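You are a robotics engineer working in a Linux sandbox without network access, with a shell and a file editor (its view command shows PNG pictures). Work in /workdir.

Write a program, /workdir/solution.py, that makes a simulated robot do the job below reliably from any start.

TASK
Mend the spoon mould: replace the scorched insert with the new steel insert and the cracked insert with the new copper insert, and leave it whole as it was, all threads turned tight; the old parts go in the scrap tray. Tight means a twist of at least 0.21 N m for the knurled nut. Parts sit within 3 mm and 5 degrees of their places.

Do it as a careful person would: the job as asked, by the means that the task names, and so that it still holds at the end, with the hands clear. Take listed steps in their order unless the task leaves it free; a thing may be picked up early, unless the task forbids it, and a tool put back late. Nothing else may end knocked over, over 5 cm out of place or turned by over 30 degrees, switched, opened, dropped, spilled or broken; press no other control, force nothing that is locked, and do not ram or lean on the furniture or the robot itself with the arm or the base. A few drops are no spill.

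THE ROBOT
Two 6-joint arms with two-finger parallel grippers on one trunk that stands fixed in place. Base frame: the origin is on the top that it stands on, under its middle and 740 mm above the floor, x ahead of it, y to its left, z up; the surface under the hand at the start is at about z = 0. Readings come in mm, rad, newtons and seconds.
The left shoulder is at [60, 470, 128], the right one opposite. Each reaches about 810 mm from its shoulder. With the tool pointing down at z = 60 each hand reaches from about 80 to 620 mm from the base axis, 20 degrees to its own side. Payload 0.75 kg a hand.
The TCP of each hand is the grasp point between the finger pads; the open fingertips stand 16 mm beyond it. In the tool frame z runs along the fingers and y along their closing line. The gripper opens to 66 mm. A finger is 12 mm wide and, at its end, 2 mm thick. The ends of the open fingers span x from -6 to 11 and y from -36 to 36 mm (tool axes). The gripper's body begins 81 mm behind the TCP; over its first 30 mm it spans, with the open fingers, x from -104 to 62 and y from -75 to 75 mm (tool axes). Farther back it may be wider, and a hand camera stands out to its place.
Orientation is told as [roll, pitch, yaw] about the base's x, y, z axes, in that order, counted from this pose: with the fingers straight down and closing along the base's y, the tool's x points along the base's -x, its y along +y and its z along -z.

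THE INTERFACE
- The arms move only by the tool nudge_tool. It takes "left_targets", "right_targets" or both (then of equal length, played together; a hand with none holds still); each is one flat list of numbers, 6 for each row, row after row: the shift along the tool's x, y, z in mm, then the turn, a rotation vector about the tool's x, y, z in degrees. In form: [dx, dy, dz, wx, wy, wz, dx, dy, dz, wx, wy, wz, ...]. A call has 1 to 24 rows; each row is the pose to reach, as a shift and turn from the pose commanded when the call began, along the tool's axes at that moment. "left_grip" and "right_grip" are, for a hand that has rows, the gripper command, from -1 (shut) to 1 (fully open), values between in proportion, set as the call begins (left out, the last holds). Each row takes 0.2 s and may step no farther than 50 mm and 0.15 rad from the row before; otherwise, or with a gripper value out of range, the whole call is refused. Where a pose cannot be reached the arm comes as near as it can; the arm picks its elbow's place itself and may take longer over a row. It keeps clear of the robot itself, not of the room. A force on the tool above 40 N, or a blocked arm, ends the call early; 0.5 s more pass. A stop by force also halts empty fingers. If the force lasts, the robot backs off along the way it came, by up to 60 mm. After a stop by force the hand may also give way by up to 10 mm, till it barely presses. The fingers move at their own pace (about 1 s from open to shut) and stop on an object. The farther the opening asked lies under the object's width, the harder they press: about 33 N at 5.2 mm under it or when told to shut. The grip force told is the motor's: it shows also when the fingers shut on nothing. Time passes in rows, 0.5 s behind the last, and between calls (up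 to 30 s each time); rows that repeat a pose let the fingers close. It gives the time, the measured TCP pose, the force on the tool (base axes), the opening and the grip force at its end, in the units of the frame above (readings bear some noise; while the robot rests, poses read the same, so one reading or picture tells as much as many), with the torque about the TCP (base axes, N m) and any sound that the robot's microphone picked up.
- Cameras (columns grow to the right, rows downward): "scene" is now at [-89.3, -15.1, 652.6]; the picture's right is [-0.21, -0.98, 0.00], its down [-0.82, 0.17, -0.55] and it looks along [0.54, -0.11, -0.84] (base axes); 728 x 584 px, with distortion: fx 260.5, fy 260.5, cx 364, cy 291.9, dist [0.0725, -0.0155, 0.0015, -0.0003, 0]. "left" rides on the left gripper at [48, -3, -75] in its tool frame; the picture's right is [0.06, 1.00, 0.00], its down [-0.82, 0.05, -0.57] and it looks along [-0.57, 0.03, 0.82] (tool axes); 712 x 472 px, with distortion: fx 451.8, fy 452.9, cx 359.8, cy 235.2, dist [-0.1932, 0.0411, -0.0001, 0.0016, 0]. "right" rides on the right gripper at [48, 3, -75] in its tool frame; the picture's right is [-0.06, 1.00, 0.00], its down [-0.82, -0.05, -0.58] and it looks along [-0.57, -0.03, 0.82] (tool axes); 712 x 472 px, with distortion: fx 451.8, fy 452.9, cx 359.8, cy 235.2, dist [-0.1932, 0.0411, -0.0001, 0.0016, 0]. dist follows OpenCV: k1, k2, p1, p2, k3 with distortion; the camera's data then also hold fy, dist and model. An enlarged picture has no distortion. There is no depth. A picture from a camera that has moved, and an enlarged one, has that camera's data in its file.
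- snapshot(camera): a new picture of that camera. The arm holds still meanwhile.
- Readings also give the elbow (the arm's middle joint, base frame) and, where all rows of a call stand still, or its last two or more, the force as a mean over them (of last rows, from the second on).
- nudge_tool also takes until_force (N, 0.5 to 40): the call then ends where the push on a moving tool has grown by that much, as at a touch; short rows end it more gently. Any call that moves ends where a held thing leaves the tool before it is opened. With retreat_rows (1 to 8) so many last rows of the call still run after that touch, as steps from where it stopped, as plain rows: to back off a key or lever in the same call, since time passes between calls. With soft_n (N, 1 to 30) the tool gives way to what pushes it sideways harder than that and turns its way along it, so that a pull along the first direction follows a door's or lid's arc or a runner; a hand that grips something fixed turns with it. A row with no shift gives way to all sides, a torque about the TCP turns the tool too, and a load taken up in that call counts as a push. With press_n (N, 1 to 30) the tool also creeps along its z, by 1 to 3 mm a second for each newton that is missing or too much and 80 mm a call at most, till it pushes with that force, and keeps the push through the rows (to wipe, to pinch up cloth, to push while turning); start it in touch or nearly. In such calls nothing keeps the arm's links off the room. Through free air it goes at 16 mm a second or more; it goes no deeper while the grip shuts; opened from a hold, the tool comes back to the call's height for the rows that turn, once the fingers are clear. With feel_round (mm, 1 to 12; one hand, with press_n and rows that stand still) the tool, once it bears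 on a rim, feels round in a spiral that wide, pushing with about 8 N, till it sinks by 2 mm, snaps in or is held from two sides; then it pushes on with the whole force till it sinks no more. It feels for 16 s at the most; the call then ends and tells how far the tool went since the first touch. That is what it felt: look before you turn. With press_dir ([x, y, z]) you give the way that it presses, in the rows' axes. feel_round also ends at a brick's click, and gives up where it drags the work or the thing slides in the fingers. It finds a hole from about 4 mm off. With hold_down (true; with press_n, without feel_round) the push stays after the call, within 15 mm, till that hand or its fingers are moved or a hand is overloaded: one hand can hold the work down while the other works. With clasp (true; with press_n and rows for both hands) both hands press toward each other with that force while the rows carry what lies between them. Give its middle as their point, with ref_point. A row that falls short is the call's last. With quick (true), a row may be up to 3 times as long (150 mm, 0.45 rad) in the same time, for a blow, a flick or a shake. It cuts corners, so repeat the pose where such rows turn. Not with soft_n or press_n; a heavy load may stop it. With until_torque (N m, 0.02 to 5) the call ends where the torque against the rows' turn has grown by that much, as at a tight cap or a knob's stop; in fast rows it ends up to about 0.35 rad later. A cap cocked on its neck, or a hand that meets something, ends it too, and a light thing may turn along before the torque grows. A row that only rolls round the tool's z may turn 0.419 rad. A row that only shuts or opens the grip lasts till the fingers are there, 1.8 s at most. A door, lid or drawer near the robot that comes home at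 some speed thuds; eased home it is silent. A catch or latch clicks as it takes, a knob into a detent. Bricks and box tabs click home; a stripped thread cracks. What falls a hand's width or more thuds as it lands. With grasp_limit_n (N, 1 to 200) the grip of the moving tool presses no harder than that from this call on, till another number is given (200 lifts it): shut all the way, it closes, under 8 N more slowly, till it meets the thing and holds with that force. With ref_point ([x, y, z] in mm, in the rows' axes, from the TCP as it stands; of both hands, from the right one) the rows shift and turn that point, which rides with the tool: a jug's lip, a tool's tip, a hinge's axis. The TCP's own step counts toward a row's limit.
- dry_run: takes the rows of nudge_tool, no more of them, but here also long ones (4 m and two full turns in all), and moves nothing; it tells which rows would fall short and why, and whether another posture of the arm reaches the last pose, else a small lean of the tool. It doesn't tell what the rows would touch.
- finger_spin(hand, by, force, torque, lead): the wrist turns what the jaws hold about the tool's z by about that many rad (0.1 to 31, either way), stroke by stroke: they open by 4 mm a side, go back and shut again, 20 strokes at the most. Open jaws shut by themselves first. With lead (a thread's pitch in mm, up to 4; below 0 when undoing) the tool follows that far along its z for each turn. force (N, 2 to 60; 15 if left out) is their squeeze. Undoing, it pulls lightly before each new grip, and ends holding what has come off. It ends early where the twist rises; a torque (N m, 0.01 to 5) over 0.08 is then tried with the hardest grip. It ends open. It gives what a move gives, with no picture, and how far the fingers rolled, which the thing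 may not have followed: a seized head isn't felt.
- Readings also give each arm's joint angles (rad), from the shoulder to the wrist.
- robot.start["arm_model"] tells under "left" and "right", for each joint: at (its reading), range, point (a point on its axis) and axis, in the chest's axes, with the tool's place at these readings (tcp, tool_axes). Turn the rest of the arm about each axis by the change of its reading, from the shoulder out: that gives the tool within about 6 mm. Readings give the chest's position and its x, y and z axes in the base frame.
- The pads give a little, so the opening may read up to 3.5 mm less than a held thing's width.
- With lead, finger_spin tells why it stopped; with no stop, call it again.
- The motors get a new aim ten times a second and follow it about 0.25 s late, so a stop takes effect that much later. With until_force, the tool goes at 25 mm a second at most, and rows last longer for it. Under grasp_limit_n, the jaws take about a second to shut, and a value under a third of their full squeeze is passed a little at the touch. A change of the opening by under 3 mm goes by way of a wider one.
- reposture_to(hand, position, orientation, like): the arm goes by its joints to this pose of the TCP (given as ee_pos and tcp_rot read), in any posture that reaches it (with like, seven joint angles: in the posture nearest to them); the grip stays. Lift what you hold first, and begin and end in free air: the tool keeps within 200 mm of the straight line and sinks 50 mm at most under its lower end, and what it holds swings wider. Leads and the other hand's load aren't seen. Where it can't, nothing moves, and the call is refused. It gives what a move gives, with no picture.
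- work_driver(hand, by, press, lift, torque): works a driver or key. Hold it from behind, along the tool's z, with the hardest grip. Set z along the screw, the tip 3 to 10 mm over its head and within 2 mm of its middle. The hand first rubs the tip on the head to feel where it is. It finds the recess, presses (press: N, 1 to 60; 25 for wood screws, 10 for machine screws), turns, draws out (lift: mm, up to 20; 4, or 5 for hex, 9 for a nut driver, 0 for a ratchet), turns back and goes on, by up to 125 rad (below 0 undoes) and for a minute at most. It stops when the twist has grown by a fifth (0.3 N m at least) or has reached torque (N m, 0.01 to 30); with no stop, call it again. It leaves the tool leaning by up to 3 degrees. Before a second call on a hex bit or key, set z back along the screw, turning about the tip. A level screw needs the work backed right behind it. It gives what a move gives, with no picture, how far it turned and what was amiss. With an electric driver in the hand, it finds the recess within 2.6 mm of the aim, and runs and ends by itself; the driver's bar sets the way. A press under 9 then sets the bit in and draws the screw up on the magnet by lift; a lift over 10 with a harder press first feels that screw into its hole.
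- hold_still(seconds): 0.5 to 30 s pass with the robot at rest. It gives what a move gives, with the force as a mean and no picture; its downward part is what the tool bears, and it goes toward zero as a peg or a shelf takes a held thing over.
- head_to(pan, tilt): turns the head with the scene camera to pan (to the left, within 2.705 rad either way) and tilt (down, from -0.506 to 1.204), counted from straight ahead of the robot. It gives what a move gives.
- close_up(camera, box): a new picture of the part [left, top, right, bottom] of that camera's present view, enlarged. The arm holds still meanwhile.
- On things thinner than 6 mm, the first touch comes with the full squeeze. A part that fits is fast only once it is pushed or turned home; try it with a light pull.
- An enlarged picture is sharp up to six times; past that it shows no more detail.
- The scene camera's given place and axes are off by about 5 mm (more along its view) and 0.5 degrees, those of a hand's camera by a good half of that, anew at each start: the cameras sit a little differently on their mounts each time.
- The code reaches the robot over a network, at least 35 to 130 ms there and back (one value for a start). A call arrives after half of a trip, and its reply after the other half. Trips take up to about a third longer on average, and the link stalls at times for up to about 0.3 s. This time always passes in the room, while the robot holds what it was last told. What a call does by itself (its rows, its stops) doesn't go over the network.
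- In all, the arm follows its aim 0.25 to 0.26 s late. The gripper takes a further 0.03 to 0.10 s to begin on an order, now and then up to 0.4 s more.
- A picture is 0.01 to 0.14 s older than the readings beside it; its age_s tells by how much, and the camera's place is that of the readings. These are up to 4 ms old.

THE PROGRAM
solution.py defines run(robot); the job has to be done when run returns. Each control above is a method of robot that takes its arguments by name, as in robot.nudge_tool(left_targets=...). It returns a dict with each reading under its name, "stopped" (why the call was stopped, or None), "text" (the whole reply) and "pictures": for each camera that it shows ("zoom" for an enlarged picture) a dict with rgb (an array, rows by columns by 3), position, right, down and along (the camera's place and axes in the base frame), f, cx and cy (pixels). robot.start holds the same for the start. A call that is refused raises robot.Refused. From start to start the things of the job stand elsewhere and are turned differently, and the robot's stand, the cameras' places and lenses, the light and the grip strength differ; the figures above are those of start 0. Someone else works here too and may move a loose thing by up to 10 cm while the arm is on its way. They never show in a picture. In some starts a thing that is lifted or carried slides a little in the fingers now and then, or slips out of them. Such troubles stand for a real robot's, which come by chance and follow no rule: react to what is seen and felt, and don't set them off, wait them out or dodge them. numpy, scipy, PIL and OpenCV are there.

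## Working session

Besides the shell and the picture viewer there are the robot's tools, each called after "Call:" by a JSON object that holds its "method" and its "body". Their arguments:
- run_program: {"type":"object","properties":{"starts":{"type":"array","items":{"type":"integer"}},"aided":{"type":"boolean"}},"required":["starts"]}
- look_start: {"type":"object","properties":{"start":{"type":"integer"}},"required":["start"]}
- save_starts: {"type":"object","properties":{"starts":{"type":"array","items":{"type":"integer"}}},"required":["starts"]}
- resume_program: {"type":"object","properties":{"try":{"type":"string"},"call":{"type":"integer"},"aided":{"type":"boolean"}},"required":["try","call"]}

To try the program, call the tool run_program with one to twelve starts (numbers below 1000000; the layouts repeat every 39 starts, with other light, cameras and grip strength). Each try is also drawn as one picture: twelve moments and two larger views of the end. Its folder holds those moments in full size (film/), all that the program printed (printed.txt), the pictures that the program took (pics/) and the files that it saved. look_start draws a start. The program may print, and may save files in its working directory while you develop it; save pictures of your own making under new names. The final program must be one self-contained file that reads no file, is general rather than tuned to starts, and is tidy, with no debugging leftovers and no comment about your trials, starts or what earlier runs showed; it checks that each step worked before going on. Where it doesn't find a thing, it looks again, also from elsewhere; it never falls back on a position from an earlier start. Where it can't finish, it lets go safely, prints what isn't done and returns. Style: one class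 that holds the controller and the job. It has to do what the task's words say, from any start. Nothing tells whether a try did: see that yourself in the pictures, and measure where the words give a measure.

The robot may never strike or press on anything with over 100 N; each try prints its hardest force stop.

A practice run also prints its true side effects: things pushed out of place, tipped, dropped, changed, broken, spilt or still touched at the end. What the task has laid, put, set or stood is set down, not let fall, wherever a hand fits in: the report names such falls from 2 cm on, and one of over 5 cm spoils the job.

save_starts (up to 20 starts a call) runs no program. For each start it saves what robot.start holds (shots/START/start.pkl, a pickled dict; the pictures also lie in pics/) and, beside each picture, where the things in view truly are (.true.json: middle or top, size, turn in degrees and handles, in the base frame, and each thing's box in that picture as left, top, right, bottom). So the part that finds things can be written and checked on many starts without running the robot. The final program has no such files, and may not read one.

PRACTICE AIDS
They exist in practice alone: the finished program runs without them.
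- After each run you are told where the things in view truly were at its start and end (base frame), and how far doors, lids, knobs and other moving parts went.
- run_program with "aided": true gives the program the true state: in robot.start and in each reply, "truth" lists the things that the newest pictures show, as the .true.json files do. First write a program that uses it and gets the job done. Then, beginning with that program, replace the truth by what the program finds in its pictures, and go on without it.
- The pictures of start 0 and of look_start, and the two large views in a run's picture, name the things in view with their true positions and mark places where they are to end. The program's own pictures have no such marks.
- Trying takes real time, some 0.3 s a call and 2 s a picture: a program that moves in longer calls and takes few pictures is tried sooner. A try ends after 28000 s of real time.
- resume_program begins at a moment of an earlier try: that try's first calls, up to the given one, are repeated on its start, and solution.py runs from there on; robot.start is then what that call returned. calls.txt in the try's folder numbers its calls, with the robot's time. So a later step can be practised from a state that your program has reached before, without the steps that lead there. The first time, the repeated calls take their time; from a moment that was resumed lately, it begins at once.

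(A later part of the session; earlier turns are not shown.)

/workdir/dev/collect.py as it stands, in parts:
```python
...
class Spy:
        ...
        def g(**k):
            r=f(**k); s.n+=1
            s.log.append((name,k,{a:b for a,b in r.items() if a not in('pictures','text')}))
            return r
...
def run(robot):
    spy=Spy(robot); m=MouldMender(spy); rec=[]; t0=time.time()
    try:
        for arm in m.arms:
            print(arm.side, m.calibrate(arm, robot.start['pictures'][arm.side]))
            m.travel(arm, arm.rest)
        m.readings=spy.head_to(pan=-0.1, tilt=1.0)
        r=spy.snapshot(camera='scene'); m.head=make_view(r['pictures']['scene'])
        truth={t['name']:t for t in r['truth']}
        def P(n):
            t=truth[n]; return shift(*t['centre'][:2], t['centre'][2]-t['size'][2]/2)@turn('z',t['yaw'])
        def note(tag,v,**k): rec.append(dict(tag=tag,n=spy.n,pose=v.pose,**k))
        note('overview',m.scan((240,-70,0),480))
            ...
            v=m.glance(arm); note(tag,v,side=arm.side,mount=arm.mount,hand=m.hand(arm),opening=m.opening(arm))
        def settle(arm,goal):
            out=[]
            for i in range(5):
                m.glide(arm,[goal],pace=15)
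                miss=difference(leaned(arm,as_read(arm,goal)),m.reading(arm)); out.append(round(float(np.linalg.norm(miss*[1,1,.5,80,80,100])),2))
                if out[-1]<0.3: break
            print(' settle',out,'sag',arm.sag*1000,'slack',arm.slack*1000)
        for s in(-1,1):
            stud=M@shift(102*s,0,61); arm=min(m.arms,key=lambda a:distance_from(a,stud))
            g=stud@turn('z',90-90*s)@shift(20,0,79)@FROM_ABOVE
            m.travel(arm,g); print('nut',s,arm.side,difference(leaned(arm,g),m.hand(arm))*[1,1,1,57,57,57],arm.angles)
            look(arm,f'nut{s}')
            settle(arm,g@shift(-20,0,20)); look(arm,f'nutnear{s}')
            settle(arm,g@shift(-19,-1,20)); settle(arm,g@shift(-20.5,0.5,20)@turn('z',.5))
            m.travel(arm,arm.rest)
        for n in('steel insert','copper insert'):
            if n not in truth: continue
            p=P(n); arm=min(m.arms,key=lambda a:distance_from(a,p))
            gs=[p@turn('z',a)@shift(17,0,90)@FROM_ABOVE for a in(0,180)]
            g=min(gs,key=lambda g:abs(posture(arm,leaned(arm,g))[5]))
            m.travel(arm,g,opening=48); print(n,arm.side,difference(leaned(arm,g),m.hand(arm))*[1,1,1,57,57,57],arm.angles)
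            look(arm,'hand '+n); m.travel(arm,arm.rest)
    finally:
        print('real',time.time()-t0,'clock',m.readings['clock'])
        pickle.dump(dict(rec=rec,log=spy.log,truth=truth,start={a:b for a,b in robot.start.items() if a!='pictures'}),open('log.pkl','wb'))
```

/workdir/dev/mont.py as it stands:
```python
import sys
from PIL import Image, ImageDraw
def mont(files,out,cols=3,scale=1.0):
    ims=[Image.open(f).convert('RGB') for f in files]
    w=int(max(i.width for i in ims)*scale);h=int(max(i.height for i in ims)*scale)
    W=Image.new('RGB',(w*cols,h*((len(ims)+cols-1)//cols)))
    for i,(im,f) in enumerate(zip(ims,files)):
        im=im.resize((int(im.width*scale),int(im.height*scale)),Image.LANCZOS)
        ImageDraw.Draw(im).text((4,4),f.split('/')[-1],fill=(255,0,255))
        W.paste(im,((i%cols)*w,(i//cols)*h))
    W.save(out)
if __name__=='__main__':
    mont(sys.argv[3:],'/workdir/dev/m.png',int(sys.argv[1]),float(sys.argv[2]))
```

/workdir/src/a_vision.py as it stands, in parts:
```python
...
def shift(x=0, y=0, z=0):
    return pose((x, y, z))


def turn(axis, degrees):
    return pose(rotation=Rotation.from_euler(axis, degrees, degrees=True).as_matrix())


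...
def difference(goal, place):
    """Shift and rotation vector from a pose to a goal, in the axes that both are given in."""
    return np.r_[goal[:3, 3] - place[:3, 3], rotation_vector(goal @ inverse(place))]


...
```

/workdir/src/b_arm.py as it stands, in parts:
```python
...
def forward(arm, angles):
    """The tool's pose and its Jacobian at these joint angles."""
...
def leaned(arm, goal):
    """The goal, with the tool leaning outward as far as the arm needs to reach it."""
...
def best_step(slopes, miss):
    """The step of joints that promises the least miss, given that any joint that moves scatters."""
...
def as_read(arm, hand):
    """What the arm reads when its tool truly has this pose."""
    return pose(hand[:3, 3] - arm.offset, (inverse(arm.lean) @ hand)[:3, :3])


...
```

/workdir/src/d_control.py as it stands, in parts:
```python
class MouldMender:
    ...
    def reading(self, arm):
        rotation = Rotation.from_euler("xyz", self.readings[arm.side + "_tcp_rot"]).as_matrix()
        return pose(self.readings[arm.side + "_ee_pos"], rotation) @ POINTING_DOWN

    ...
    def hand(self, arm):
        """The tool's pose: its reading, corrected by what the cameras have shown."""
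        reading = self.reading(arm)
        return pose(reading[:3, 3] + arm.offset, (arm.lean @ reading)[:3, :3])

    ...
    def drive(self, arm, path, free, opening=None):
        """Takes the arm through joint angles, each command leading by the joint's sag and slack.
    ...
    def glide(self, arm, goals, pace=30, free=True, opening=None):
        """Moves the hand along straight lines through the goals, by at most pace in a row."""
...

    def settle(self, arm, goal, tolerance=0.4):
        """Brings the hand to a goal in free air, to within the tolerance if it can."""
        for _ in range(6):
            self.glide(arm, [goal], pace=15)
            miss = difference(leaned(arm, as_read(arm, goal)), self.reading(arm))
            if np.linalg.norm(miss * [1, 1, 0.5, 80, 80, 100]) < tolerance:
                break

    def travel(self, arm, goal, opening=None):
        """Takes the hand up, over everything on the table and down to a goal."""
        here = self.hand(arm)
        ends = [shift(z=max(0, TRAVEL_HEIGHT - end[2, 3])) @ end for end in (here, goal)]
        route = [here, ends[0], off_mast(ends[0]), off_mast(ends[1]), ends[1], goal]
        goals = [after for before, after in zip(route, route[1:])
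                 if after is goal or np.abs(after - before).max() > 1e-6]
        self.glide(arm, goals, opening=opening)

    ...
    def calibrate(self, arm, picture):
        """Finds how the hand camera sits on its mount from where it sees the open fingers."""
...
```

Call:
{"method": "run_program", "body": {"starts": [0], "aided": true}}

```text
start 0: the program ran to its end; ended at 276 s after 222 calls; force stops 0; side effects: none; picture: runs/013_start0/film.png
truly, at the start (base frame, mm): mould bolster middle [307.0, -136.0, 45.0], turned -80.0 degrees; steel insert middle [464.0, 137.0, 11.0], turned 76.0 degrees; copper insert middle [172.0, 106.0, 15.0], turned -114.0 degrees; retainer frame middle [307.0, -136.0, 43.0], turned -80.0 degrees; sprue plate middle [307.0, -136.0, 63.0], turned -80.0 degrees; knurled nut middle [290.0, -35.0, 75.0], turned -80.0 degrees; knurled nut middle [324.0, -237.0, 75.0], turned -80.0 degrees; mould scrap top [301.0, -399.0, 10.0], turned -89.0 degrees; scrap tray middle [301.0, -399.0, 21.0], turned -89.0 degrees; red spoon case middle [367.0, 350.0, 10.0], turned 178.0 degrees; yellow spoon case middle [488.0, 310.0, 10.0], turned -174.0 degrees; green spoon case middle [627.0, 410.0, 10.0], turned 172.0 degrees; blue t-shirt middle [331.0, -700.0, 22.0], its own corners (two of the hem, then the upper outer ends) [[491.0, -810.0, 40.0], [221.0, -801.0, 34.0], [174.0, -678.0, 20.0], [469.0, -654.0, 36.0]], the middle of its top edge [297.0, -576.0, 44.0], 23% lying open; laundry basket middle [335.0, -700.0, 25.0], turned -90.0 degrees; mould leaflet middle [509.0, -171.0, 133.0], turned -90.0 degrees; service board middle [298.0, -164.0, 3.0], turned -89.0 degrees
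truly, at the end (base frame, mm): mould bolster middle [307.0, -136.0, 45.0], turned -80.0 degrees; steel insert middle [464.0, 137.0, 11.0], turned 76.0 degrees; copper insert middle [172.0, 106.0, 15.0], turned -114.0 degrees; retainer frame middle [307.0, -136.0, 43.0], turned -80.0 degrees; sprue plate middle [307.0, -136.0, 63.0], turned -80.0 degrees; knurled nut middle [290.0, -35.0, 75.0], turned -80.0 degrees; knurled nut middle [324.0, -237.0, 75.0], turned -80.0 degrees; mould scrap top [301.0, -399.0, 10.0], turned -89.0 degrees; service board middle [298.0, -164.0, 3.0], turned -89.0 degrees; red spoon case middle [367.0, 350.0, 10.0], turned 178.0 degrees; mould leaflet middle [509.0, -171.0, 133.0], turned -90.0 degrees; yellow spoon case middle [488.0, 310.0, 10.0], turned -174.0 degrees; scrap tray middle [301.0, -399.0, 21.0], turned -89.0 degrees; green spoon case middle [627.0, 410.0, 10.0], turned 172.0 degrees
0 4 3.58 1235 1.72 123 0.65 1 0.51 0 0.39
0 7 1.68 05 0.87 0 0.53 1 0.8 3 1.07 0 0.52 0 0.48 0 0.32
0 4 0.56 2 1.11 02 0.89 0 0.45 1 0.39
0 12 1.65 012 1.15 12 0.76 12 0.47 1 0.51 1 0.58 2 0.53 1 0.66 1 0.71 2 1.07 2 1.09 12 0.7 01
0 6 1.3 015 0.97 125 0.87 1235 0.99 02 0.65 13 0.61 2 0.22
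0 3 1.22 15 0.55 15 0.52 2 0.33
0 1 3.85 0125 0.44
[ -1.36 -14.04  -0.11  10.54  -1.99  -6.48] [ 2.56 17.98  5.56  2.5   2.87  3.06]
0.01 12 4.1 0125 0.62 01 0.52 1 0.59 13 0.5 5 0.62 5 0.55 5 0.71 0 1.49 0125 1.51 0125 1.3 0125 1.75 01
0.01 12 2.41 0125 2.02 125 0.92 3 1.06 0 1.13 3 0.85 3 0.99 13 0.92 02 1.33 2 0.53 1 1.02 13 0.93 12
0.01 12 4.69 123 0.64 05 1.65 012 0.88 0 1.17 125 1.8 125 0.56 5 0.84 5 0.47 1 0.62 15 0.58 5 0.56 1
0.01 12 1.71 35 0.71 4 0.94 4 1.57 123 1.85 123 1.05 23 1.64 23 1.0 12 1.05 12 0.46 1 0.49 3 0.96 3
0.01 9 1.18 012 0.94 02 1.63 02 0.6 0 0.55 1 0.79 15 1.0 012 1.05 12 1.33 134 0.33
0.01 6 1.43 125 1.24 12 0.56 0 0.7 0 0.58 15 0.64 15 0.4
0.01 12 1.63 0125 0.65 5 0.78 123 0.7 12 0.64 2 1.29 2 1.42 23 0.83 0 0.84 4 1.31 34 0.73 12 1.48 12
[ -0.67 -13.78  -2.04  10.87   0.7   -3.81] [ 3.23 15.98  3.    1.72  2.71  4.46]
0 2 2.53 123 0.47 3 0.34
0 3 1.24 235 0.45 1 0.75 13 0.35
0 4 1.88 125 1.03 012 0.93 13 0.82 2 0.18
0 12 2.46 05 0.73 2 0.76 2 0.73 01 1.08 23 0.85 23 1.06 23 0.48 1 0.81 3 0.6 3 0.61 3 0.61 3
0 11 2.03 1235 0.73 01 0.74 123 0.53 1 0.58 2 0.67 1 0.63 2 0.68 23 0.77 3 0.82 13 0.95 23 0.29
0 12 3.11 0125 0.78 15 0.57 5 0.47 1 0.68 1 1.47 0 1.32 05 0.63 1 0.72 1 0.68 3 0.96 4 0.78 12
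0 1 2.2 125 0.38
[ -3.43 -21.02   1.08  12.57  -3.03  -5.31] [ 3.6  20.06  5.95  1.68  3.71  4.31]
0.01 11 1.31 25 1.23 2 0.86 15 0.9 1235 0.65 5 1.44 125 0.59 12 1.19 12 1.73 123 2.04 123 1.95 123 0.34
0.01 6 0.64 2 1.56 23 2.97 12 1.86 123 2.31 2 0.76 1 0.33
0.01 12 2.34 125 1.52 23 2.51 2 1.59 23 1.53 123 0.78 2 0.54 3 0.63 2 2.02 23 1.49 13 0.81 2 1.25 2
0.01 12 2.58 1235 0.73 5 1.46 2 0.79 3 0.69 12 0.57 2 0.81 13 1.42 123 1.06 3 0.67 3 0.82 12 1.04 02
0.01 6 1.73 025 0.62 01 1.71 0 1.07 235 0.84 23 0.45 1 0.42
0.01 3 2.82 1235 2.2 12 1.59 123 0.18
0.01 12 1.59 35 1.25 25 0.76 235 1.52 235 0.79 3 0.79 3 0.48 1 0.95 1 0.76 2 1.84 123 0.58 1 0.77 12
[ -0.95 -18.56  -3.95  12.39  -1.04  -0.86] [ 2.47 18.3   4.55  1.69  3.71  4.63]
```

```bash
cd /workdir && python3 - <<'E'
s=open('src/d_control.py').read()
a=s.index('    def settle('); b=s.index('    def travel(')
s=s[:a]+'''    def settle(self, arm, goal, tolerance=0.55, lever=40):
        """Edges the hand up to a goal in free air, moving as few of the sticky joints as it can.

        The miss is taken just beyond the fingertips; a turn counts as at the end of the lever.
        """
        goal = leaned(arm, as_read(arm, goal)) @ shift(z=20)
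        weights = np.array([1, 1, 0.3, 35, 35, lever])
        for _ in range(14):
            miss = difference(goal, self.reading(arm) @ shift(z=20)) * weights
            if np.linalg.norm(miss) < tolerance:
                break
            place, slopes = forward(arm, arm.angles)
            slopes[:3] += np.cross(slopes[3:].T, 20 * place[:3, 2]).T
            self.drive(arm, [arm.angles + best_step(slopes * weights[:, None], miss)] * 2, free=True)

'''+s[b:]
open('src/d_control.py','w').write(s)
s=open('dev/collect.py').read()
a=s.index('        def settle('); b=s.index('        for s in(-1,1):')
s=s[:a]+s[b:]
s=s.replace("settle(arm,g@shift(-20,0,20)); look","m.glide(arm,[g@shift(-20,0,20)]); m.settle(arm,g@shift(-20,0,20),1); look")
s=s.replace("            settle(arm,g@shift(-19,-1,20)); settle(arm,g@shift(-20.5,0.5,20)@turn('z',.5))\n","")
s=s.replace("print('nut',s,arm.side,difference(leaned(arm,g),m.hand(arm))*[1,1,1,57,57,57],arm.angles)","pass").replace("; print(n,arm.side,difference(leaned(arm,g),m.hand(arm))*[1,1,1,57,57,57],arm.angles)","").replace("print(arm.side, m.calibrate(arm, robot.start['pictures'][arm.side]))","m.calibrate(arm, robot.start['pictures'][arm.side]) or print('no calibration',arm.side)")
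open('dev/collect.py','w').write(s)
E
cat src/a_vision.py src/b_arm.py src/d_control.py dev/collect.py > solution.py && python3 -c "import solution"
```

```text
(no output)
```

Call:
{"method": "run_program", "body": {"starts": [1,2,3,4,5,7,8,9,10,13,17,19], "aided": true}}

```text
start 1: the program ran to its end; ended at 54 s after 33 calls; force stops 0; side effects: none; picture: runs/014_start1/film.png
truly, at the start (base frame, mm): mould bolster middle [294.0, -140.0, 45.0], turned -99.0 degrees; steel insert middle [214.0, 147.0, 17.0], turned 175.0 degrees; copper insert middle [255.0, 50.0, 17.0], turned -130.0 degrees; retainer frame middle [294.0, -140.0, 43.0], turned -99.0 degrees; sprue plate middle [294.0, -140.0, 63.0], turned -99.0 degrees; knurled nut middle [311.0, -40.0, 75.0], turned -99.0 degrees; knurled nut middle [278.0, -241.0, 75.0], turned -99.0 degrees; mould scrap top [289.0, -359.0, 10.0], turned -93.0 degrees; scrap tray middle [289.0, -359.0, 21.0], turned -93.0 degrees; red spoon case middle [367.0, 350.0, 10.0], turned 178.0 degrees; mould leaflet middle [544.0, -265.0, 133.0], turned -86.0 degrees; yellow spoon case middle [488.0, 310.0, 10.0], turned -174.0 degrees; green spoon case middle [627.0, 410.0, 10.0], turned 172.0 degrees; service board middle [301.0, -124.0, 3.0], turned -93.0 degrees; blue t-shirt middle [331.0, -700.0, 22.0], its own corners (two of the hem, then the upper outer ends) [[491.0, -810.0, 40.0], [221.0, -801.0, 34.0], [174.0, -678.0, 20.0], [469.0, -654.0, 36.0]], the middle of its top edge [297.0, -576.0, 44.0], 23% lying open; laundry basket middle [335.0, -700.0, 25.0], turned -90.0 degrees
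truly, at the end (base frame, mm): mould bolster middle [294.0, -140.0, 45.0], turned -99.0 degrees; steel insert middle [214.0, 147.0, 17.0], turned 175.0 degrees; copper insert middle [255.0, 50.0, 17.0], turned -130.0 degrees; retainer frame middle [294.0, -140.0, 43.0], turned -99.0 degrees; sprue plate middle [294.0, -140.0, 63.0], turned -99.0 degrees; knurled nut middle [311.0, -40.0, 75.0], turned -99.0 degrees; knurled nut middle [278.0, -241.0, 75.0], turned -99.0 degrees; mould scrap top [289.0, -359.0, 10.0], turned -93.0 degrees; scrap tray middle [289.0, -359.0, 21.0], turned -93.0 degrees; red spoon case middle [367.0, 350.0, 10.0], turned 178.0 degrees; yellow spoon case middle [488.0, 310.0, 10.0], turned -174.0 degrees; mould leaflet middle [544.0, -265.0, 133.0], turned -86.0 degrees; blue t-shirt middle [331.0, -700.0, 22.0], its own corners (two of the hem, then the upper outer ends) [[491.0, -810.0, 40.0], [221.0, -801.0, 34.0], [174.0, -678.0, 20.0], [469.0, -654.0, 36.0]], the middle of its top edge [297.0, -576.0, 44.0], 23% lying open; laundry basket middle [335.0, -700.0, 25.0], turned -90.0 degrees; service board middle [301.0, -124.0, 3.0], turned -93.0 degrees; green spoon case middle [627.0, 410.0, 10.0], turned 172.0 degrees
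real 83.25478053092957 clock 54.5

start 2: the program ran to its end; ended at 53 s after 31 calls; force stops 0; side effects: none; picture: runs/014_start2/film.png
truly, at the start (base frame, mm): mould bolster middle [284.0, -46.0, 45.0], turned -89.0 degrees; steel insert middle [132.0, 20.0, 11.0], turned -67.0 degrees; copper insert middle [317.0, 275.0, 15.0], turned -147.0 degrees; retainer frame middle [284.0, -46.0, 43.0], turned -89.0 degrees; sprue plate middle [284.0, -46.0, 63.0], turned -89.0 degrees; knurled nut middle [283.0, 56.0, 75.0], turned -89.0 degrees; knurled nut middle [286.0, -148.0, 75.0], turned -89.0 degrees; mould scrap top [299.0, -301.0, 10.0], turned -86.0 degrees; service board middle [281.0, -66.0, 3.0], turned -86.0 degrees; blue t-shirt middle [331.0, -651.0, 22.0], its own corners (two of the hem, then the upper outer ends) [[490.0, -760.0, 40.0], [221.0, -751.0, 34.0], [174.0, -628.0, 20.0], [469.0, -605.0, 36.0]], the middle of its top edge [296.0, -526.0, 44.0], 23% lying open; laundry basket middle [335.0, -650.0, 25.0], turned -90.0 degrees; scrap tray middle [299.0, -301.0, 21.0], turned -86.0 degrees; mould leaflet middle [556.0, -152.0, 133.0], turned -86.0 degrees; yellow spoon case middle [488.0, 360.0, 10.0], turned -174.0 degrees; red spoon case middle [367.0, 400.0, 10.0], turned 178.0 degrees
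truly, at the end (base frame, mm): mould bolster middle [284.0, -46.0, 45.0], turned -89.0 degrees; steel insert middle [132.0, 20.0, 11.0], turned -67.0 degrees; copper insert middle [317.0, 275.0, 15.0], turned -147.0 degrees; retainer frame middle [284.0, -46.0, 43.0], turned -89.0 degrees; sprue plate middle [284.0, -46.0, 63.0], turned -89.0 degrees; knurled nut middle [283.0, 56.0, 75.0], turned -89.0 degrees; knurled nut middle [286.0, -148.0, 75.0], turned -89.0 degrees; mould scrap top [299.0, -301.0, 10.0], turned -86.0 degrees; red spoon case middle [367.0, 400.0, 10.0], turned 178.0 degrees; scrap tray middle [299.0, -301.0, 21.0], turned -86.0 degrees; yellow spoon case middle [488.0, 360.0, 10.0], turned -174.0 degrees; blue t-shirt middle [331.0, -651.0, 22.0], its own corners (two of the hem, then the upper outer ends) [[490.0, -760.0, 40.0], [221.0, -751.0, 34.0], [174.0, -628.0, 20.0], [469.0, -605.0, 36.0]], the middle of its top edge [296.0, -526.0, 44.0], 23% lying open; laundry basket middle [335.0, -650.0, 25.0], turned -90.0 degrees; green spoon case middle [627.0, 460.0, 10.0], turned 172.0 degrees; mould leaflet middle [556.0, -152.0, 133.0], turned -86.0 degrees; service board middle [281.0, -66.0, 3.0], turned -86.0 degrees
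real 83.75452280044556 clock 53.3

start 3: the program ran to its end; ended at 54 s after 32 calls; force stops 0; side effects: none; picture: runs/014_start3/film.png
truly, at the start (base frame, mm): mould bolster middle [317.0, -106.0, 45.0], turned -81.0 degrees; steel insert middle [194.0, -172.0, 16.0], turned 176.0 degrees; copper insert middle [300.0, 142.0, 17.0], turned 50.0 degrees; retainer frame middle [317.0, -106.0, 43.0], turned -81.0 degrees; sprue plate middle [317.0, -106.0, 63.0], turned -81.0 degrees; knurled nut middle [302.0, -5.0, 75.0], turned -81.0 degrees; knurled nut middle [332.0, -207.0, 75.0], turned -81.0 degrees; mould scrap top [324.0, -349.0, 10.0], turned 16.0 degrees; scrap tray middle [324.0, -349.0, 21.0], turned 16.0 degrees; red spoon case middle [367.0, 350.0, 10.0], turned 178.0 degrees; mould leaflet middle [544.0, -249.0, 133.0], turned -90.0 degrees; service board middle [306.0, -158.0, 3.0], turned -91.0 degrees; yellow spoon case middle [488.0, 310.0, 10.0], turned -174.0 degrees
truly, at the end (base frame, mm): mould bolster middle [317.0, -106.0, 45.0], turned -81.0 degrees; steel insert middle [194.0, -172.0, 16.0], turned 176.0 degrees; copper insert middle [300.0, 142.0, 17.0], turned 50.0 degrees; retainer frame middle [317.0, -106.0, 43.0], turned -81.0 degrees; sprue plate middle [317.0, -106.0, 63.0], turned -81.0 degrees; knurled nut middle [302.0, -5.0, 75.0], turned -81.0 degrees; knurled nut middle [332.0, -207.0, 75.0], turned -81.0 degrees; mould scrap top [324.0, -349.0, 10.0], turned 16.0 degrees; scrap tray middle [324.0, -349.0, 21.0], turned 16.0 degrees; red spoon case middle [367.0, 350.0, 10.0], turned 178.0 degrees; yellow spoon case middle [488.0, 310.0, 10.0], turned -174.0 degrees; blue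 t-shirt middle [331.0, -700.0, 22.0], its own corners (two of the hem, then the upper outer ends) [[491.0, -810.0, 40.0], [221.0, -801.0, 34.0], [174.0, -678.0, 20.0], [469.0, -654.0, 36.0]], the middle of its top edge [297.0, -576.0, 44.0], 23% lying open; mould leaflet middle [544.0, -249.0, 133.0], turned -90.0 degrees; laundry basket middle [335.0, -700.0, 25.0], turned -90.0 degrees; service board middle [306.0, -158.0, 3.0], turned -91.0 degrees; green spoon case middle [627.0, 410.0, 10.0], turned 172.0 degrees
real 87.34652805328369 clock 53.9

start 4: the program ran to its end; ended at 59 s after 32 calls; force stops 0; side effects: none; picture: runs/014_start4/film.png
truly, at the start (base frame, mm): mould bolster middle [308.0, -42.0, 45.0], turned -97.0 degrees; steel insert middle [346.0, 193.0, 17.0], turned -174.0 degrees; copper insert middle [148.0, -83.0, 15.0], turned -23.0 degrees; retainer frame middle [308.0, -42.0, 43.0], turned -97.0 degrees; sprue plate middle [308.0, -42.0, 63.0], turned -97.0 degrees; knurled nut middle [320.0, 59.0, 75.0], turned -97.0 degrees; knurled nut middle [295.0, -144.0, 75.0], turned -97.0 degrees; mould scrap top [249.0, -326.0, 10.0], turned -97.0 degrees; service board middle [278.0, -92.0, 3.0], turned -97.0 degrees; blue t-shirt middle [331.0, -651.0, 22.0], its own corners (two of the hem, then the upper outer ends) [[490.0, -760.0, 40.0], [221.0, -751.0, 34.0], [174.0, -628.0, 20.0], [469.0, -605.0, 36.0]], the middle of its top edge [296.0, -526.0, 44.0], 23% lying open; laundry basket middle [335.0, -650.0, 25.0], turned -90.0 degrees; scrap tray middle [249.0, -326.0, 21.0], turned -97.0 degrees; mould leaflet middle [546.0, -217.0, 133.0], turned -94.0 degrees; red spoon case middle [367.0, 400.0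, 10.0], turned 178.0 degrees; yellow spoon case middle [488.0, 360.0, 10.0], turned -174.0 degrees
truly, at the end (base frame, mm): mould bolster middle [308.0, -42.0, 45.0], turned -97.0 degrees; steel insert middle [346.0, 193.0, 17.0], turned -174.0 degrees; copper insert middle [148.0, -83.0, 15.0], turned -23.0 degrees; retainer frame middle [308.0, -42.0, 43.0], turned -97.0 degrees; sprue plate middle [308.0, -42.0, 63.0], turned -97.0 degrees; knurled nut middle [320.0, 59.0, 75.0], turned -97.0 degrees; knurled nut middle [295.0, -144.0, 75.0], turned -97.0 degrees; mould scrap top [249.0, -326.0, 10.0], turned -97.0 degrees; red spoon case middle [367.0, 400.0, 10.0], turned 178.0 degrees; scrap tray middle [249.0, -326.0, 21.0], turned -97.0 degrees; yellow spoon case middle [488.0, 360.0, 10.0], turned -174.0 degrees; blue t-shirt middle [331.0, -651.0, 22.0], its own corners (two of the hem, then the upper outer ends) [[490.0, -760.0, 40.0], [221.0, -751.0, 34.0], [174.0, -628.0, 20.0], [469.0, -605.0, 36.0]], the middle of its top edge [296.0, -526.0, 44.0], 23% lying open; laundry basket middle [335.0, -650.0, 25.0], turned -90.0 degrees; mould leaflet middle [546.0, -217.0, 133.0], turned -94.0 degrees; green spoon case middle [627.0, 460.0, 10.0], turned 172.0 degrees; service board middle [278.0, -92.0, 3.0], turned -97.0 degrees
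real 92.18586707115173 clock 58.6

start 5: the program ran to its end; ended at 55 s after 33 calls; force stops 0; side effects: none; picture: runs/014_start5/film.png
truly, at the start (base frame, mm): mould bolster middle [300.0, -137.0, 45.0], turned -85.0 degrees; steel insert middle [266.0, 207.0, 16.0], turned -116.0 degrees; copper insert middle [387.0, 72.0, 17.0], turned -168.0 degrees; retainer frame middle [300.0, -137.0, 43.0], turned -85.0 degrees; sprue plate middle [300.0, -137.0, 63.0], turned -85.0 degrees; knurled nut middle [292.0, -35.0, 75.0], turned -85.0 degrees; knurled nut middle [308.0, -238.0, 75.0], turned -85.0 degrees; mould scrap top [294.0, -356.0, 10.0], turned -89.0 degrees; scrap tray middle [294.0, -356.0, 21.0], turned -89.0 degrees; red spoon case middle [367.0, 350.0, 10.0], turned 178.0 degrees; yellow spoon case middle [488.0, 310.0, 10.0], turned -174.0 degrees; blue t-shirt middle [331.0, -701.0, 22.0], its own corners (two of the hem, then the upper outer ends) [[490.0, -810.0, 40.0], [221.0, -801.0, 34.0], [174.0, -678.0, 20.0], [469.0, -655.0, 36.0]], the middle of its top edge [296.0, -576.0, 44.0], 23% lying open; green spoon case middle [627.0, 410.0, 10.0], turned 172.0 degrees; laundry basket middle [335.0, -700.0, 25.0], turned -90.0 degrees
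truly, at the end (base frame, mm): mould bolster middle [300.0, -137.0, 45.0], turned -85.0 degrees; steel insert middle [266.0, 207.0, 16.0], turned -116.0 degrees; copper insert middle [387.0, 72.0, 17.0], turned -168.0 degrees; retainer frame middle [300.0, -137.0, 43.0], turned -85.0 degrees; sprue plate middle [300.0, -137.0, 63.0], turned -85.0 degrees; knurled nut middle [292.0, -35.0, 75.0], turned -85.0 degrees; knurled nut middle [308.0, -238.0, 75.0], turned -85.0 degrees; mould scrap top [294.0, -356.0, 10.0], turned -89.0 degrees; scrap tray middle [294.0, -356.0, 21.0], turned -89.0 degrees; red spoon case middle [367.0, 350.0, 10.0], turned 178.0 degrees; yellow spoon case middle [488.0, 310.0, 10.0], turned -174.0 degrees; blue t-shirt middle [331.0, -701.0, 22.0], its own corners (two of the hem, then the upper outer ends) [[490.0, -810.0, 40.0], [221.0, -801.0, 34.0], [174.0, -678.0, 20.0], [469.0, -655.0, 36.0]], the middle of its top edge [296.0, -576.0, 44.0], 23% lying open; laundry basket middle [335.0, -700.0, 25.0], turned -90.0 degrees; service board middle [290.0, -121.0, 3.0], turned -89.0 degrees; green spoon case middle [627.0, 410.0, 10.0], turned 172.0 degrees
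real 87.63675284385681 clock 55.0

start 7: the program ran to its end; ended at 53 s after 30 calls; force stops 0; side effects: none; picture: runs/014_start7/film.png
truly, at the start (base frame, mm): mould bolster middle [254.0, -105.0, 45.0], turned -98.0 degrees; steel insert middle [385.0, 19.0, 17.0], turned -18.0 degrees; copper insert middle [368.0, -64.0, 17.0], turned 93.0 degrees; retainer frame middle [254.0, -105.0, 43.0], turned -98.0 degrees; sprue plate middle [254.0, -105.0, 63.0], turned -98.0 degrees; knurled nut middle [268.0, -3.0, 75.0], turned -98.0 degrees; knurled nut middle [241.0, -206.0, 75.0], turned -98.0 degrees; mould scrap top [261.0, -362.0, 10.0], turned -97.0 degrees; red spoon case middle [367.0, 400.0, 10.0], turned 178.0 degrees; yellow spoon case middle [488.0, 360.0, 10.0], turned -174.0 degrees; scrap tray middle [261.0, -362.0, 21.0], turned -97.0 degrees; blue t-shirt middle [331.0, -651.0, 22.0], its own corners (two of the hem, then the upper outer ends) [[490.0, -760.0, 40.0], [221.0, -751.0, 34.0], [174.0, -628.0, 20.0], [469.0, -605.0, 36.0]], the middle of its top edge [296.0, -526.0, 44.0], 23% lying open; laundry basket middle [335.0, -650.0, 25.0], turned -90.0 degrees; green spoon case middle [627.0, 460.0, 10.0], turned 172.0 degrees; service board middle [288.0, -129.0, 3.0], turned -97.0 degrees
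truly, at the end (base frame, mm): mould bolster middle [254.0, -105.0, 45.0], turned -98.0 degrees; steel insert middle [385.0, 19.0, 17.0], turned -18.0 degrees; copper insert middle [368.0, -64.0, 17.0], turned 93.0 degrees; retainer frame middle [254.0, -105.0, 43.0], turned -98.0 degrees; sprue plate middle [254.0, -105.0, 63.0], turned -98.0 degrees; knurled nut middle [268.0, -3.0, 75.0], turned -98.0 degrees; knurled nut middle [241.0, -206.0, 75.0], turned -98.0 degrees; mould scrap top [261.0, -362.0, 10.0], turned -97.0 degrees; scrap tray middle [261.0, -362.0, 21.0], turned -97.0 degrees; red spoon case middle [367.0, 400.0, 10.0], turned 178.0 degrees; yellow spoon case middle [488.0, 360.0, 10.0], turned -174.0 degrees; blue t-shirt middle [331.0, -651.0, 22.0], its own corners (two of the hem, then the upper outer ends) [[490.0, -760.0, 40.0], [221.0, -751.0, 34.0], [174.0, -628.0, 20.0], [469.0, -605.0, 36.0]], the middle of its top edge [296.0, -526.0, 44.0], 23% lying open; laundry basket middle [335.0, -650.0, 25.0], turned -90.0 degrees; service board middle [288.0, -129.0, 3.0], turned -97.0 degrees; green spoon case middle [627.0, 460.0, 10.0], turned 172.0 degrees
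real 82.75399589538574 clock 52.9

start 8: the program ran to its end; ended at 60 s after 34 calls; force stops 0; side effects: none; picture: runs/014_start8/film.png
truly, at the start (base frame, mm): mould bolster middle [309.0, -76.0, 45.0], turned -77.0 degrees; steel insert middle [292.0, 218.0, 15.0], turned 68.0 degrees; copper insert middle [162.0, -60.0, 11.0], turned -4.0 degrees; retainer frame middle [309.0, -76.0, 43.0], turned -77.0 degrees; sprue plate middle [309.0, -76.0, 63.0], turned -77.0 degrees; knurled nut middle [286.0, 24.0, 75.0], turned -77.0 degrees; knurled nut middle [331.0, -175.0, 75.0], turned -77.0 degrees; mould scrap top [324.0, -315.0, 10.0], turned 69.0 degrees; service board middle [307.0, -114.0, 3.0], turned -89.0 degrees; scrap tray middle [324.0, -315.0, 21.0], turned 69.0 degrees; mould leaflet middle [555.0, -128.0, 133.0], turned -89.0 degrees; red spoon case middle [367.0, 350.0, 10.0], turned 178.0 degrees; yellow spoon case middle [488.0, 310.0, 10.0], turned -174.0 degrees
truly, at the end (base frame, mm): mould bolster middle [309.0, -76.0, 45.0], turned -77.0 degrees; steel insert middle [292.0, 218.0, 15.0], turned 68.0 degrees; copper insert middle [162.0, -60.0, 11.0], turned -4.0 degrees; retainer frame middle [309.0, -76.0, 43.0], turned -77.0 degrees; sprue plate middle [309.0, -76.0, 63.0], turned -77.0 degrees; knurled nut middle [286.0, 24.0, 75.0], turned -77.0 degrees; knurled nut middle [331.0, -175.0, 75.0], turned -77.0 degrees; mould scrap top [324.0, -315.0, 10.0], turned 69.0 degrees; scrap tray middle [324.0, -315.0, 21.0], turned 69.0 degrees; red spoon case middle [367.0, 350.0, 10.0], turned 178.0 degrees; yellow spoon case middle [488.0, 310.0, 10.0], turned -174.0 degrees; blue t-shirt middle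 [331.0, -700.0, 22.0], its own corners (two of the hem, then the upper outer ends) [[491.0, -810.0, 40.0], [221.0, -801.0, 34.0], [174.0, -678.0, 20.0], [469.0, -654.0, 36.0]], the middle of its top edge [297.0, -576.0, 44.0], 23% lying open; laundry basket middle [335.0, -700.0, 25.0], turned -90.0 degrees; service board middle [307.0, -114.0, 3.0], turned -89.0 degrees; green spoon case middle [627.0, 410.0, 10.0], turned 172.0 degrees; mould leaflet middle [555.0, -128.0, 133.0], turned -89.0 degrees
real 92.26149892807007 clock 60.0

start 9: the program ran to its end; ended at 52 s after 30 calls; force stops 0; side effects: none; picture: runs/014_start9/film.png
truly, at the start (base frame, mm): mould bolster middle [292.0, -84.0, 45.0], turned -100.0 degrees; steel insert middle [197.0, 169.0, 15.0], turned -120.0 degrees; copper insert middle [400.0, 169.0, 17.0], turned 154.0 degrees; retainer frame middle [292.0, -84.0, 43.0], turned -100.0 degrees; sprue plate middle [292.0, -84.0, 63.0], turned -100.0 degrees; knurled nut middle [310.0, 17.0, 75.0], turned -100.0 degrees; knurled nut middle [274.0, -184.0, 75.0], turned -100.0 degrees; mould scrap top [293.0, -373.0, 10.0], turned -91.0 degrees; scrap tray middle [293.0, -373.0, 21.0], turned -91.0 degrees; red spoon case middle [367.0, 350.0, 10.0], turned 178.0 degrees; yellow spoon case middle [488.0, 310.0, 10.0], turned -174.0 degrees; mould leaflet middle [534.0, -176.0, 133.0], turned -86.0 degrees; green spoon case middle [627.0, 410.0, 10.0], turned 172.0 degrees; service board middle [299.0, -138.0, 3.0], turned -91.0 degrees; blue t-shirt middle [331.0, -701.0, 22.0], its own corners (two of the hem, then the upper outer ends) [[490.0, -810.0, 40.0], [221.0, -801.0, 34.0], [174.0, -678.0, 20.0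], [469.0, -655.0, 36.0]], the middle of its top edge [296.0, -576.0, 44.0], 23% lying open; laundry basket middle [335.0, -700.0, 25.0], turned -90.0 degrees
truly, at the end (base frame, mm): mould bolster middle [292.0, -84.0, 45.0], turned -100.0 degrees; steel insert middle [197.0, 169.0, 15.0], turned -120.0 degrees; copper insert middle [400.0, 169.0, 17.0], turned 154.0 degrees; retainer frame middle [292.0, -84.0, 43.0], turned -100.0 degrees; sprue plate middle [292.0, -84.0, 63.0], turned -100.0 degrees; knurled nut middle [310.0, 17.0, 75.0], turned -100.0 degrees; knurled nut middle [274.0, -184.0, 75.0], turned -100.0 degrees; mould scrap top [293.0, -373.0, 10.0], turned -91.0 degrees; scrap tray middle [293.0, -373.0, 21.0], turned -91.0 degrees; red spoon case middle [367.0, 350.0, 10.0], turned 178.0 degrees; yellow spoon case middle [488.0, 310.0, 10.0], turned -174.0 degrees; blue t-shirt middle [331.0, -701.0, 22.0], its own corners (two of the hem, then the upper outer ends) [[490.0, -810.0, 40.0], [221.0, -801.0, 34.0], [174.0, -678.0, 20.0], [469.0, -655.0, 36.0]], the middle of its top edge [296.0, -576.0, 44.0], 23% lying open; laundry basket middle [335.0, -700.0, 25.0], turned -90.0 degrees; service board middle [299.0, -138.0, 3.0], turned -91.0 degrees; mould leaflet middle [534.0, -176.0, 133.0], turned -86.0 degrees; green spoon case middle [627.0, 410.0, 10.0], turned 172.0 degrees
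real 82.32642388343811 clock 51.5

start 10: the program ran to its end; ended at 52 s after 29 calls; force stops 0; side effects: none; picture: runs/014_start10/film.png
truly, at the start (base frame, mm): mould bolster middle [315.0, -163.0, 45.0], turned -96.0 degrees; steel insert middle [211.0, -89.0, 17.0], turned 110.0 degrees; copper insert middle [317.0, 37.0, 17.0], turned 143.0 degrees; retainer frame middle [315.0, -163.0, 43.0], turned -96.0 degrees; sprue plate middle [315.0, -163.0, 63.0], turned -96.0 degrees; knurled nut middle [325.0, -62.0, 75.0], turned -96.0 degrees; knurled nut middle [306.0, -265.0, 75.0], turned -96.0 degrees; mould scrap top [279.0, -408.0, 10.0], turned -95.0 degrees; scrap tray middle [279.0, -408.0, 21.0], turned -95.0 degrees; red spoon case middle [367.0, 350.0, 10.0], turned 178.0 degrees; yellow spoon case middle [488.0, 310.0, 10.0], turned -174.0 degrees; green spoon case middle [627.0, 410.0, 10.0], turned 172.0 degrees; service board middle [301.0, -174.0, 3.0], turned -95.0 degrees; blue t-shirt middle [331.0, -700.0, 22.0], its own corners (two of the hem, then the upper outer ends) [[491.0, -810.0, 40.0], [221.0, -801.0, 34.0], [174.0, -678.0, 20.0], [469.0, -654.0, 36.0]], the middle of its top edge [297.0, -576.0, 44.0], 23% lying open; laundry basket middle [335.0, -700.0, 25.0], turned -90.0 degrees; mould leaflet middle [542.0, -67.0, 133.0], turned -90.0 degrees
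truly, at the end (base frame, mm): mould bolster middle [315.0, -163.0, 45.0], turned -96.0 degrees; steel insert middle [211.0, -89.0, 17.0], turned 110.0 degrees; copper insert middle [317.0, 37.0, 17.0], turned 143.0 degrees; retainer frame middle [315.0, -163.0, 43.0], turned -96.0 degrees; sprue plate middle [315.0, -163.0, 63.0], turned -96.0 degrees; knurled nut middle [325.0, -62.0, 75.0], turned -96.0 degrees; knurled nut middle [306.0, -265.0, 75.0], turned -96.0 degrees; mould scrap top [279.0, -408.0, 10.0], turned -95.0 degrees; scrap tray middle [279.0, -408.0, 21.0], turned -95.0 degrees; red spoon case middle [367.0, 350.0, 10.0], turned 178.0 degrees; yellow spoon case middle [488.0, 310.0, 10.0], turned -174.0 degrees; blue t-shirt middle [331.0, -700.0, 22.0], its own corners (two of the hem, then the upper outer ends) [[491.0, -810.0, 40.0], [221.0, -801.0, 34.0], [174.0, -678.0, 20.0], [469.0, -654.0, 36.0]], the middle of its top edge [297.0, -576.0, 44.0], 23% lying open; laundry basket middle [335.0, -700.0, 25.0], turned -90.0 degrees; service board middle [301.0, -174.0, 3.0], turned -95.0 degrees; green spoon case middle [627.0, 410.0, 10.0], turned 172.0 degrees
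real 79.30060696601868 clock 51.6

start 13: the program ran to its end; ended at 56 s after 31 calls; force stops 0; side effects: none; picture: runs/014_start13/film.png
truly, at the start (base frame, mm): mould bolster middle [296.0, -105.0, 45.0], turned -96.0 degrees; steel insert middle [217.0, 154.0, 17.0], turned 104.0 degrees; copper insert middle [396.0, 104.0, 17.0], turned 58.0 degrees; retainer frame middle [296.0, -105.0, 43.0], turned -96.0 degrees; sprue plate middle [296.0, -105.0, 63.0], turned -96.0 degrees; knurled nut middle [306.0, -3.0, 75.0], turned -96.0 degrees; knurled nut middle [285.0, -206.0, 75.0], turned -96.0 degrees; mould scrap top [304.0, -354.0, 10.0], turned -91.0 degrees; scrap tray middle [304.0, -354.0, 21.0], turned -91.0 degrees; red spoon case middle [367.0, 350.0, 10.0], turned 178.0 degrees; yellow spoon case middle [488.0, 310.0, 10.0], turned -174.0 degrees; service board middle [309.0, -119.0, 3.0], turned -91.0 degrees; blue t-shirt middle [331.0, -700.0, 22.0], its own corners (two of the hem, then the upper outer ends) [[491.0, -810.0, 40.0], [221.0, -801.0, 34.0], [174.0, -678.0, 20.0], [469.0, -654.0, 36.0]], the middle of its top edge [297.0, -576.0, 44.0], 23% lying open; laundry basket middle [335.0, -700.0, 25.0], turned -90.0 degrees; mould leaflet middle [555.0, -109.0, 133.0], turned -88.0 degrees; green spoon case middle [627.0, 410.0, 10.0], turned 172.0 degrees
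truly, at the end (base frame, mm): mould bolster middle [296.0, -105.0, 45.0], turned -96.0 degrees; steel insert middle [217.0, 154.0, 17.0], turned 104.0 degrees; copper insert middle [396.0, 104.0, 17.0], turned 58.0 degrees; retainer frame middle [296.0, -105.0, 43.0], turned -96.0 degrees; sprue plate middle [296.0, -105.0, 63.0], turned -96.0 degrees; knurled nut middle [306.0, -3.0, 75.0], turned -96.0 degrees; knurled nut middle [285.0, -206.0, 75.0], turned -96.0 degrees; mould scrap top [304.0, -354.0, 10.0], turned -91.0 degrees; scrap tray middle [304.0, -354.0, 21.0], turned -91.0 degrees; red spoon case middle [367.0, 350.0, 10.0], turned 178.0 degrees; yellow spoon case middle [488.0, 310.0, 10.0], turned -174.0 degrees; blue t-shirt middle [331.0, -700.0, 22.0], its own corners (two of the hem, then the upper outer ends) [[491.0, -810.0, 40.0], [221.0, -801.0, 34.0], [174.0, -678.0, 20.0], [469.0, -654.0, 36.0]], the middle of its top edge [297.0, -576.0, 44.0], 23% lying open; laundry basket middle [335.0, -700.0, 25.0], turned -90.0 degrees; service board middle [309.0, -119.0, 3.0], turned -91.0 degrees; green spoon case middle [627.0, 410.0, 10.0], turned 172.0 degrees; mould leaflet middle [555.0, -109.0, 133.0], turned -88.0 degrees
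real 90.51646852493286 clock 55.6

start 17: the program ran to its end; ended at 50 s after 29 calls; force stops 0; side effects: none; picture: runs/014_start17/film.png
truly, at the start (base frame, mm): mould bolster middle [264.0, -51.0, 45.0], turned -75.0 degrees; steel insert middle [279.0, 121.0, 17.0], turned -171.0 degrees; copper insert middle [373.0, 216.0, 16.0], turned 138.0 degrees; retainer frame middle [264.0, -51.0, 43.0], turned -75.0 degrees; sprue plate middle [264.0, -51.0, 63.0], turned -75.0 degrees; knurled nut middle [237.0, 47.0, 75.0], turned -75.0 degrees; knurled nut middle [291.0, -150.0, 75.0], turned -75.0 degrees; mould scrap top [273.0, -302.0, 10.0], turned -89.0 degrees; service board middle [268.0, -67.0, 3.0], turned -89.0 degrees; mould leaflet middle [492.0, -79.0, 133.0], turned -88.0 degrees; blue t-shirt middle [331.0, -651.0, 22.0], its own corners (two of the hem, then the upper outer ends) [[490.0, -760.0, 40.0], [221.0, -751.0, 34.0], [174.0, -628.0, 20.0], [469.0, -605.0, 36.0]], the middle of its top edge [296.0, -526.0, 44.0], 23% lying open; laundry basket middle [335.0, -650.0, 25.0], turned -90.0 degrees; scrap tray middle [273.0, -302.0, 21.0], turned -89.0 degrees; red spoon case middle [367.0, 400.0, 10.0], turned 178.0 degrees; yellow spoon case middle [488.0, 360.0, 10.0], turned -174.0 degrees
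truly, at the end (base frame, mm): mould bolster middle [264.0, -51.0, 45.0], turned -75.0 degrees; steel insert middle [279.0, 121.0, 17.0], turned -171.0 degrees; copper insert middle [373.0, 216.0, 16.0], turned 138.0 degrees; retainer frame middle [264.0, -51.0, 43.0], turned -75.0 degrees; sprue plate middle [264.0, -51.0, 63.0], turned -75.0 degrees; knurled nut middle [237.0, 47.0, 75.0], turned -75.0 degrees; knurled nut middle [291.0, -150.0, 75.0], turned -75.0 degrees; mould scrap top [273.0, -302.0, 10.0], turned -89.0 degrees; red spoon case middle [367.0, 400.0, 10.0], turned 178.0 degrees; scrap tray middle [273.0, -302.0, 21.0], turned -89.0 degrees; yellow spoon case middle [488.0, 360.0, 10.0], turned -174.0 degrees; blue t-shirt middle [331.0, -651.0, 22.0], its own corners (two of the hem, then the upper outer ends) [[490.0, -760.0, 40.0], [221.0, -751.0, 34.0], [174.0, -628.0, 20.0], [469.0, -605.0, 36.0]], the middle of its top edge [296.0, -526.0, 44.0], 23% lying open; laundry basket middle [335.0, -650.0, 25.0], turned -90.0 degrees; green spoon case middle [627.0, 460.0, 10.0], turned 172.0 degrees; mould leaflet middle [492.0, -79.0, 133.0], turned -88.0 degrees; service board middle [268.0, -67.0, 3.0], turned -89.0 degrees
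real 80.71399140357971 clock 49.7

start 19: the program ran to its end; ended at 54 s after 33 calls; force stops 0; side effects: none; picture: runs/014_start19/film.png
truly, at the start (base frame, mm): mould bolster middle [306.0, -72.0, 45.0], turned -97.0 degrees; steel insert middle [128.0, -156.0, 11.0], turned -6.0 degrees; copper insert middle [408.0, 150.0, 17.0], turned -147.0 degrees; retainer frame middle [306.0, -72.0, 43.0], turned -97.0 degrees; sprue plate middle [306.0, -72.0, 63.0], turned -97.0 degrees; knurled nut middle [319.0, 29.0, 75.0], turned -97.0 degrees; knurled nut middle [292.0, -173.0, 75.0], turned -97.0 degrees; mould scrap top [304.0, -348.0, 10.0], turned -90.0 degrees; service board middle [306.0, -113.0, 3.0], turned -90.0 degrees; scrap tray middle [304.0, -348.0, 21.0], turned -90.0 degrees; mould leaflet middle [537.0, -144.0, 133.0], turned -86.0 degrees; red spoon case middle [367.0, 350.0, 10.0], turned 178.0 degrees; yellow spoon case middle [488.0, 310.0, 10.0], turned -174.0 degrees
truly, at the end (base frame, mm): mould bolster middle [306.0, -72.0, 45.0], turned -97.0 degrees; steel insert middle [128.0, -156.0, 11.0], turned -6.0 degrees; copper insert middle [408.0, 150.0, 17.0], turned -147.0 degrees; retainer frame middle [306.0, -72.0, 43.0], turned -97.0 degrees; sprue plate middle [306.0, -72.0, 63.0], turned -97.0 degrees; knurled nut middle [319.0, 29.0, 75.0], turned -97.0 degrees; knurled nut middle [292.0, -173.0, 75.0], turned -97.0 degrees; mould scrap top [304.0, -348.0, 10.0], turned -90.0 degrees; scrap tray middle [304.0, -348.0, 21.0], turned -90.0 degrees; red spoon case middle [367.0, 350.0, 10.0], turned 178.0 degrees; yellow spoon case middle [488.0, 310.0, 10.0], turned -174.0 degrees; blue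 t-shirt middle [331.0, -700.0, 22.0], its own corners (two of the hem, then the upper outer ends) [[491.0, -810.0, 40.0], [221.0, -801.0, 34.0], [174.0, -678.0, 20.0], [469.0, -654.0, 36.0]], the middle of its top edge [297.0, -576.0, 44.0], 23% lying open; laundry basket middle [335.0, -700.0, 25.0], turned -90.0 degrees; service board middle [306.0, -113.0, 3.0], turned -90.0 degrees; green spoon case middle [627.0, 410.0, 10.0], turned 172.0 degrees; mould leaflet middle [537.0, -144.0, 133.0], turned -86.0 degrees
real 86.8608546257019 clock 53.8
```

```bash
ls /workdir/runs
```

```text
001_start0
003_start0
004_start6
005_start6
006_start6
007_start6
008_start6
009_start6
010_start2
010_start6
011_start0
012_start0
013_start0
014_start1
014_start10
014_start13
014_start17
014_start19
014_start2
014_start3
014_start4
014_start5
014_start7
014_start8
014_start9
```

```bash
cd /workdir && python3 dev/mont.py 3 0.85 $(for s in 1 2 3 4 5 7 8 17 19; do ls runs/014_start$s/pics/*zoom.png | head -1; done)
```

```text
(no output)
```

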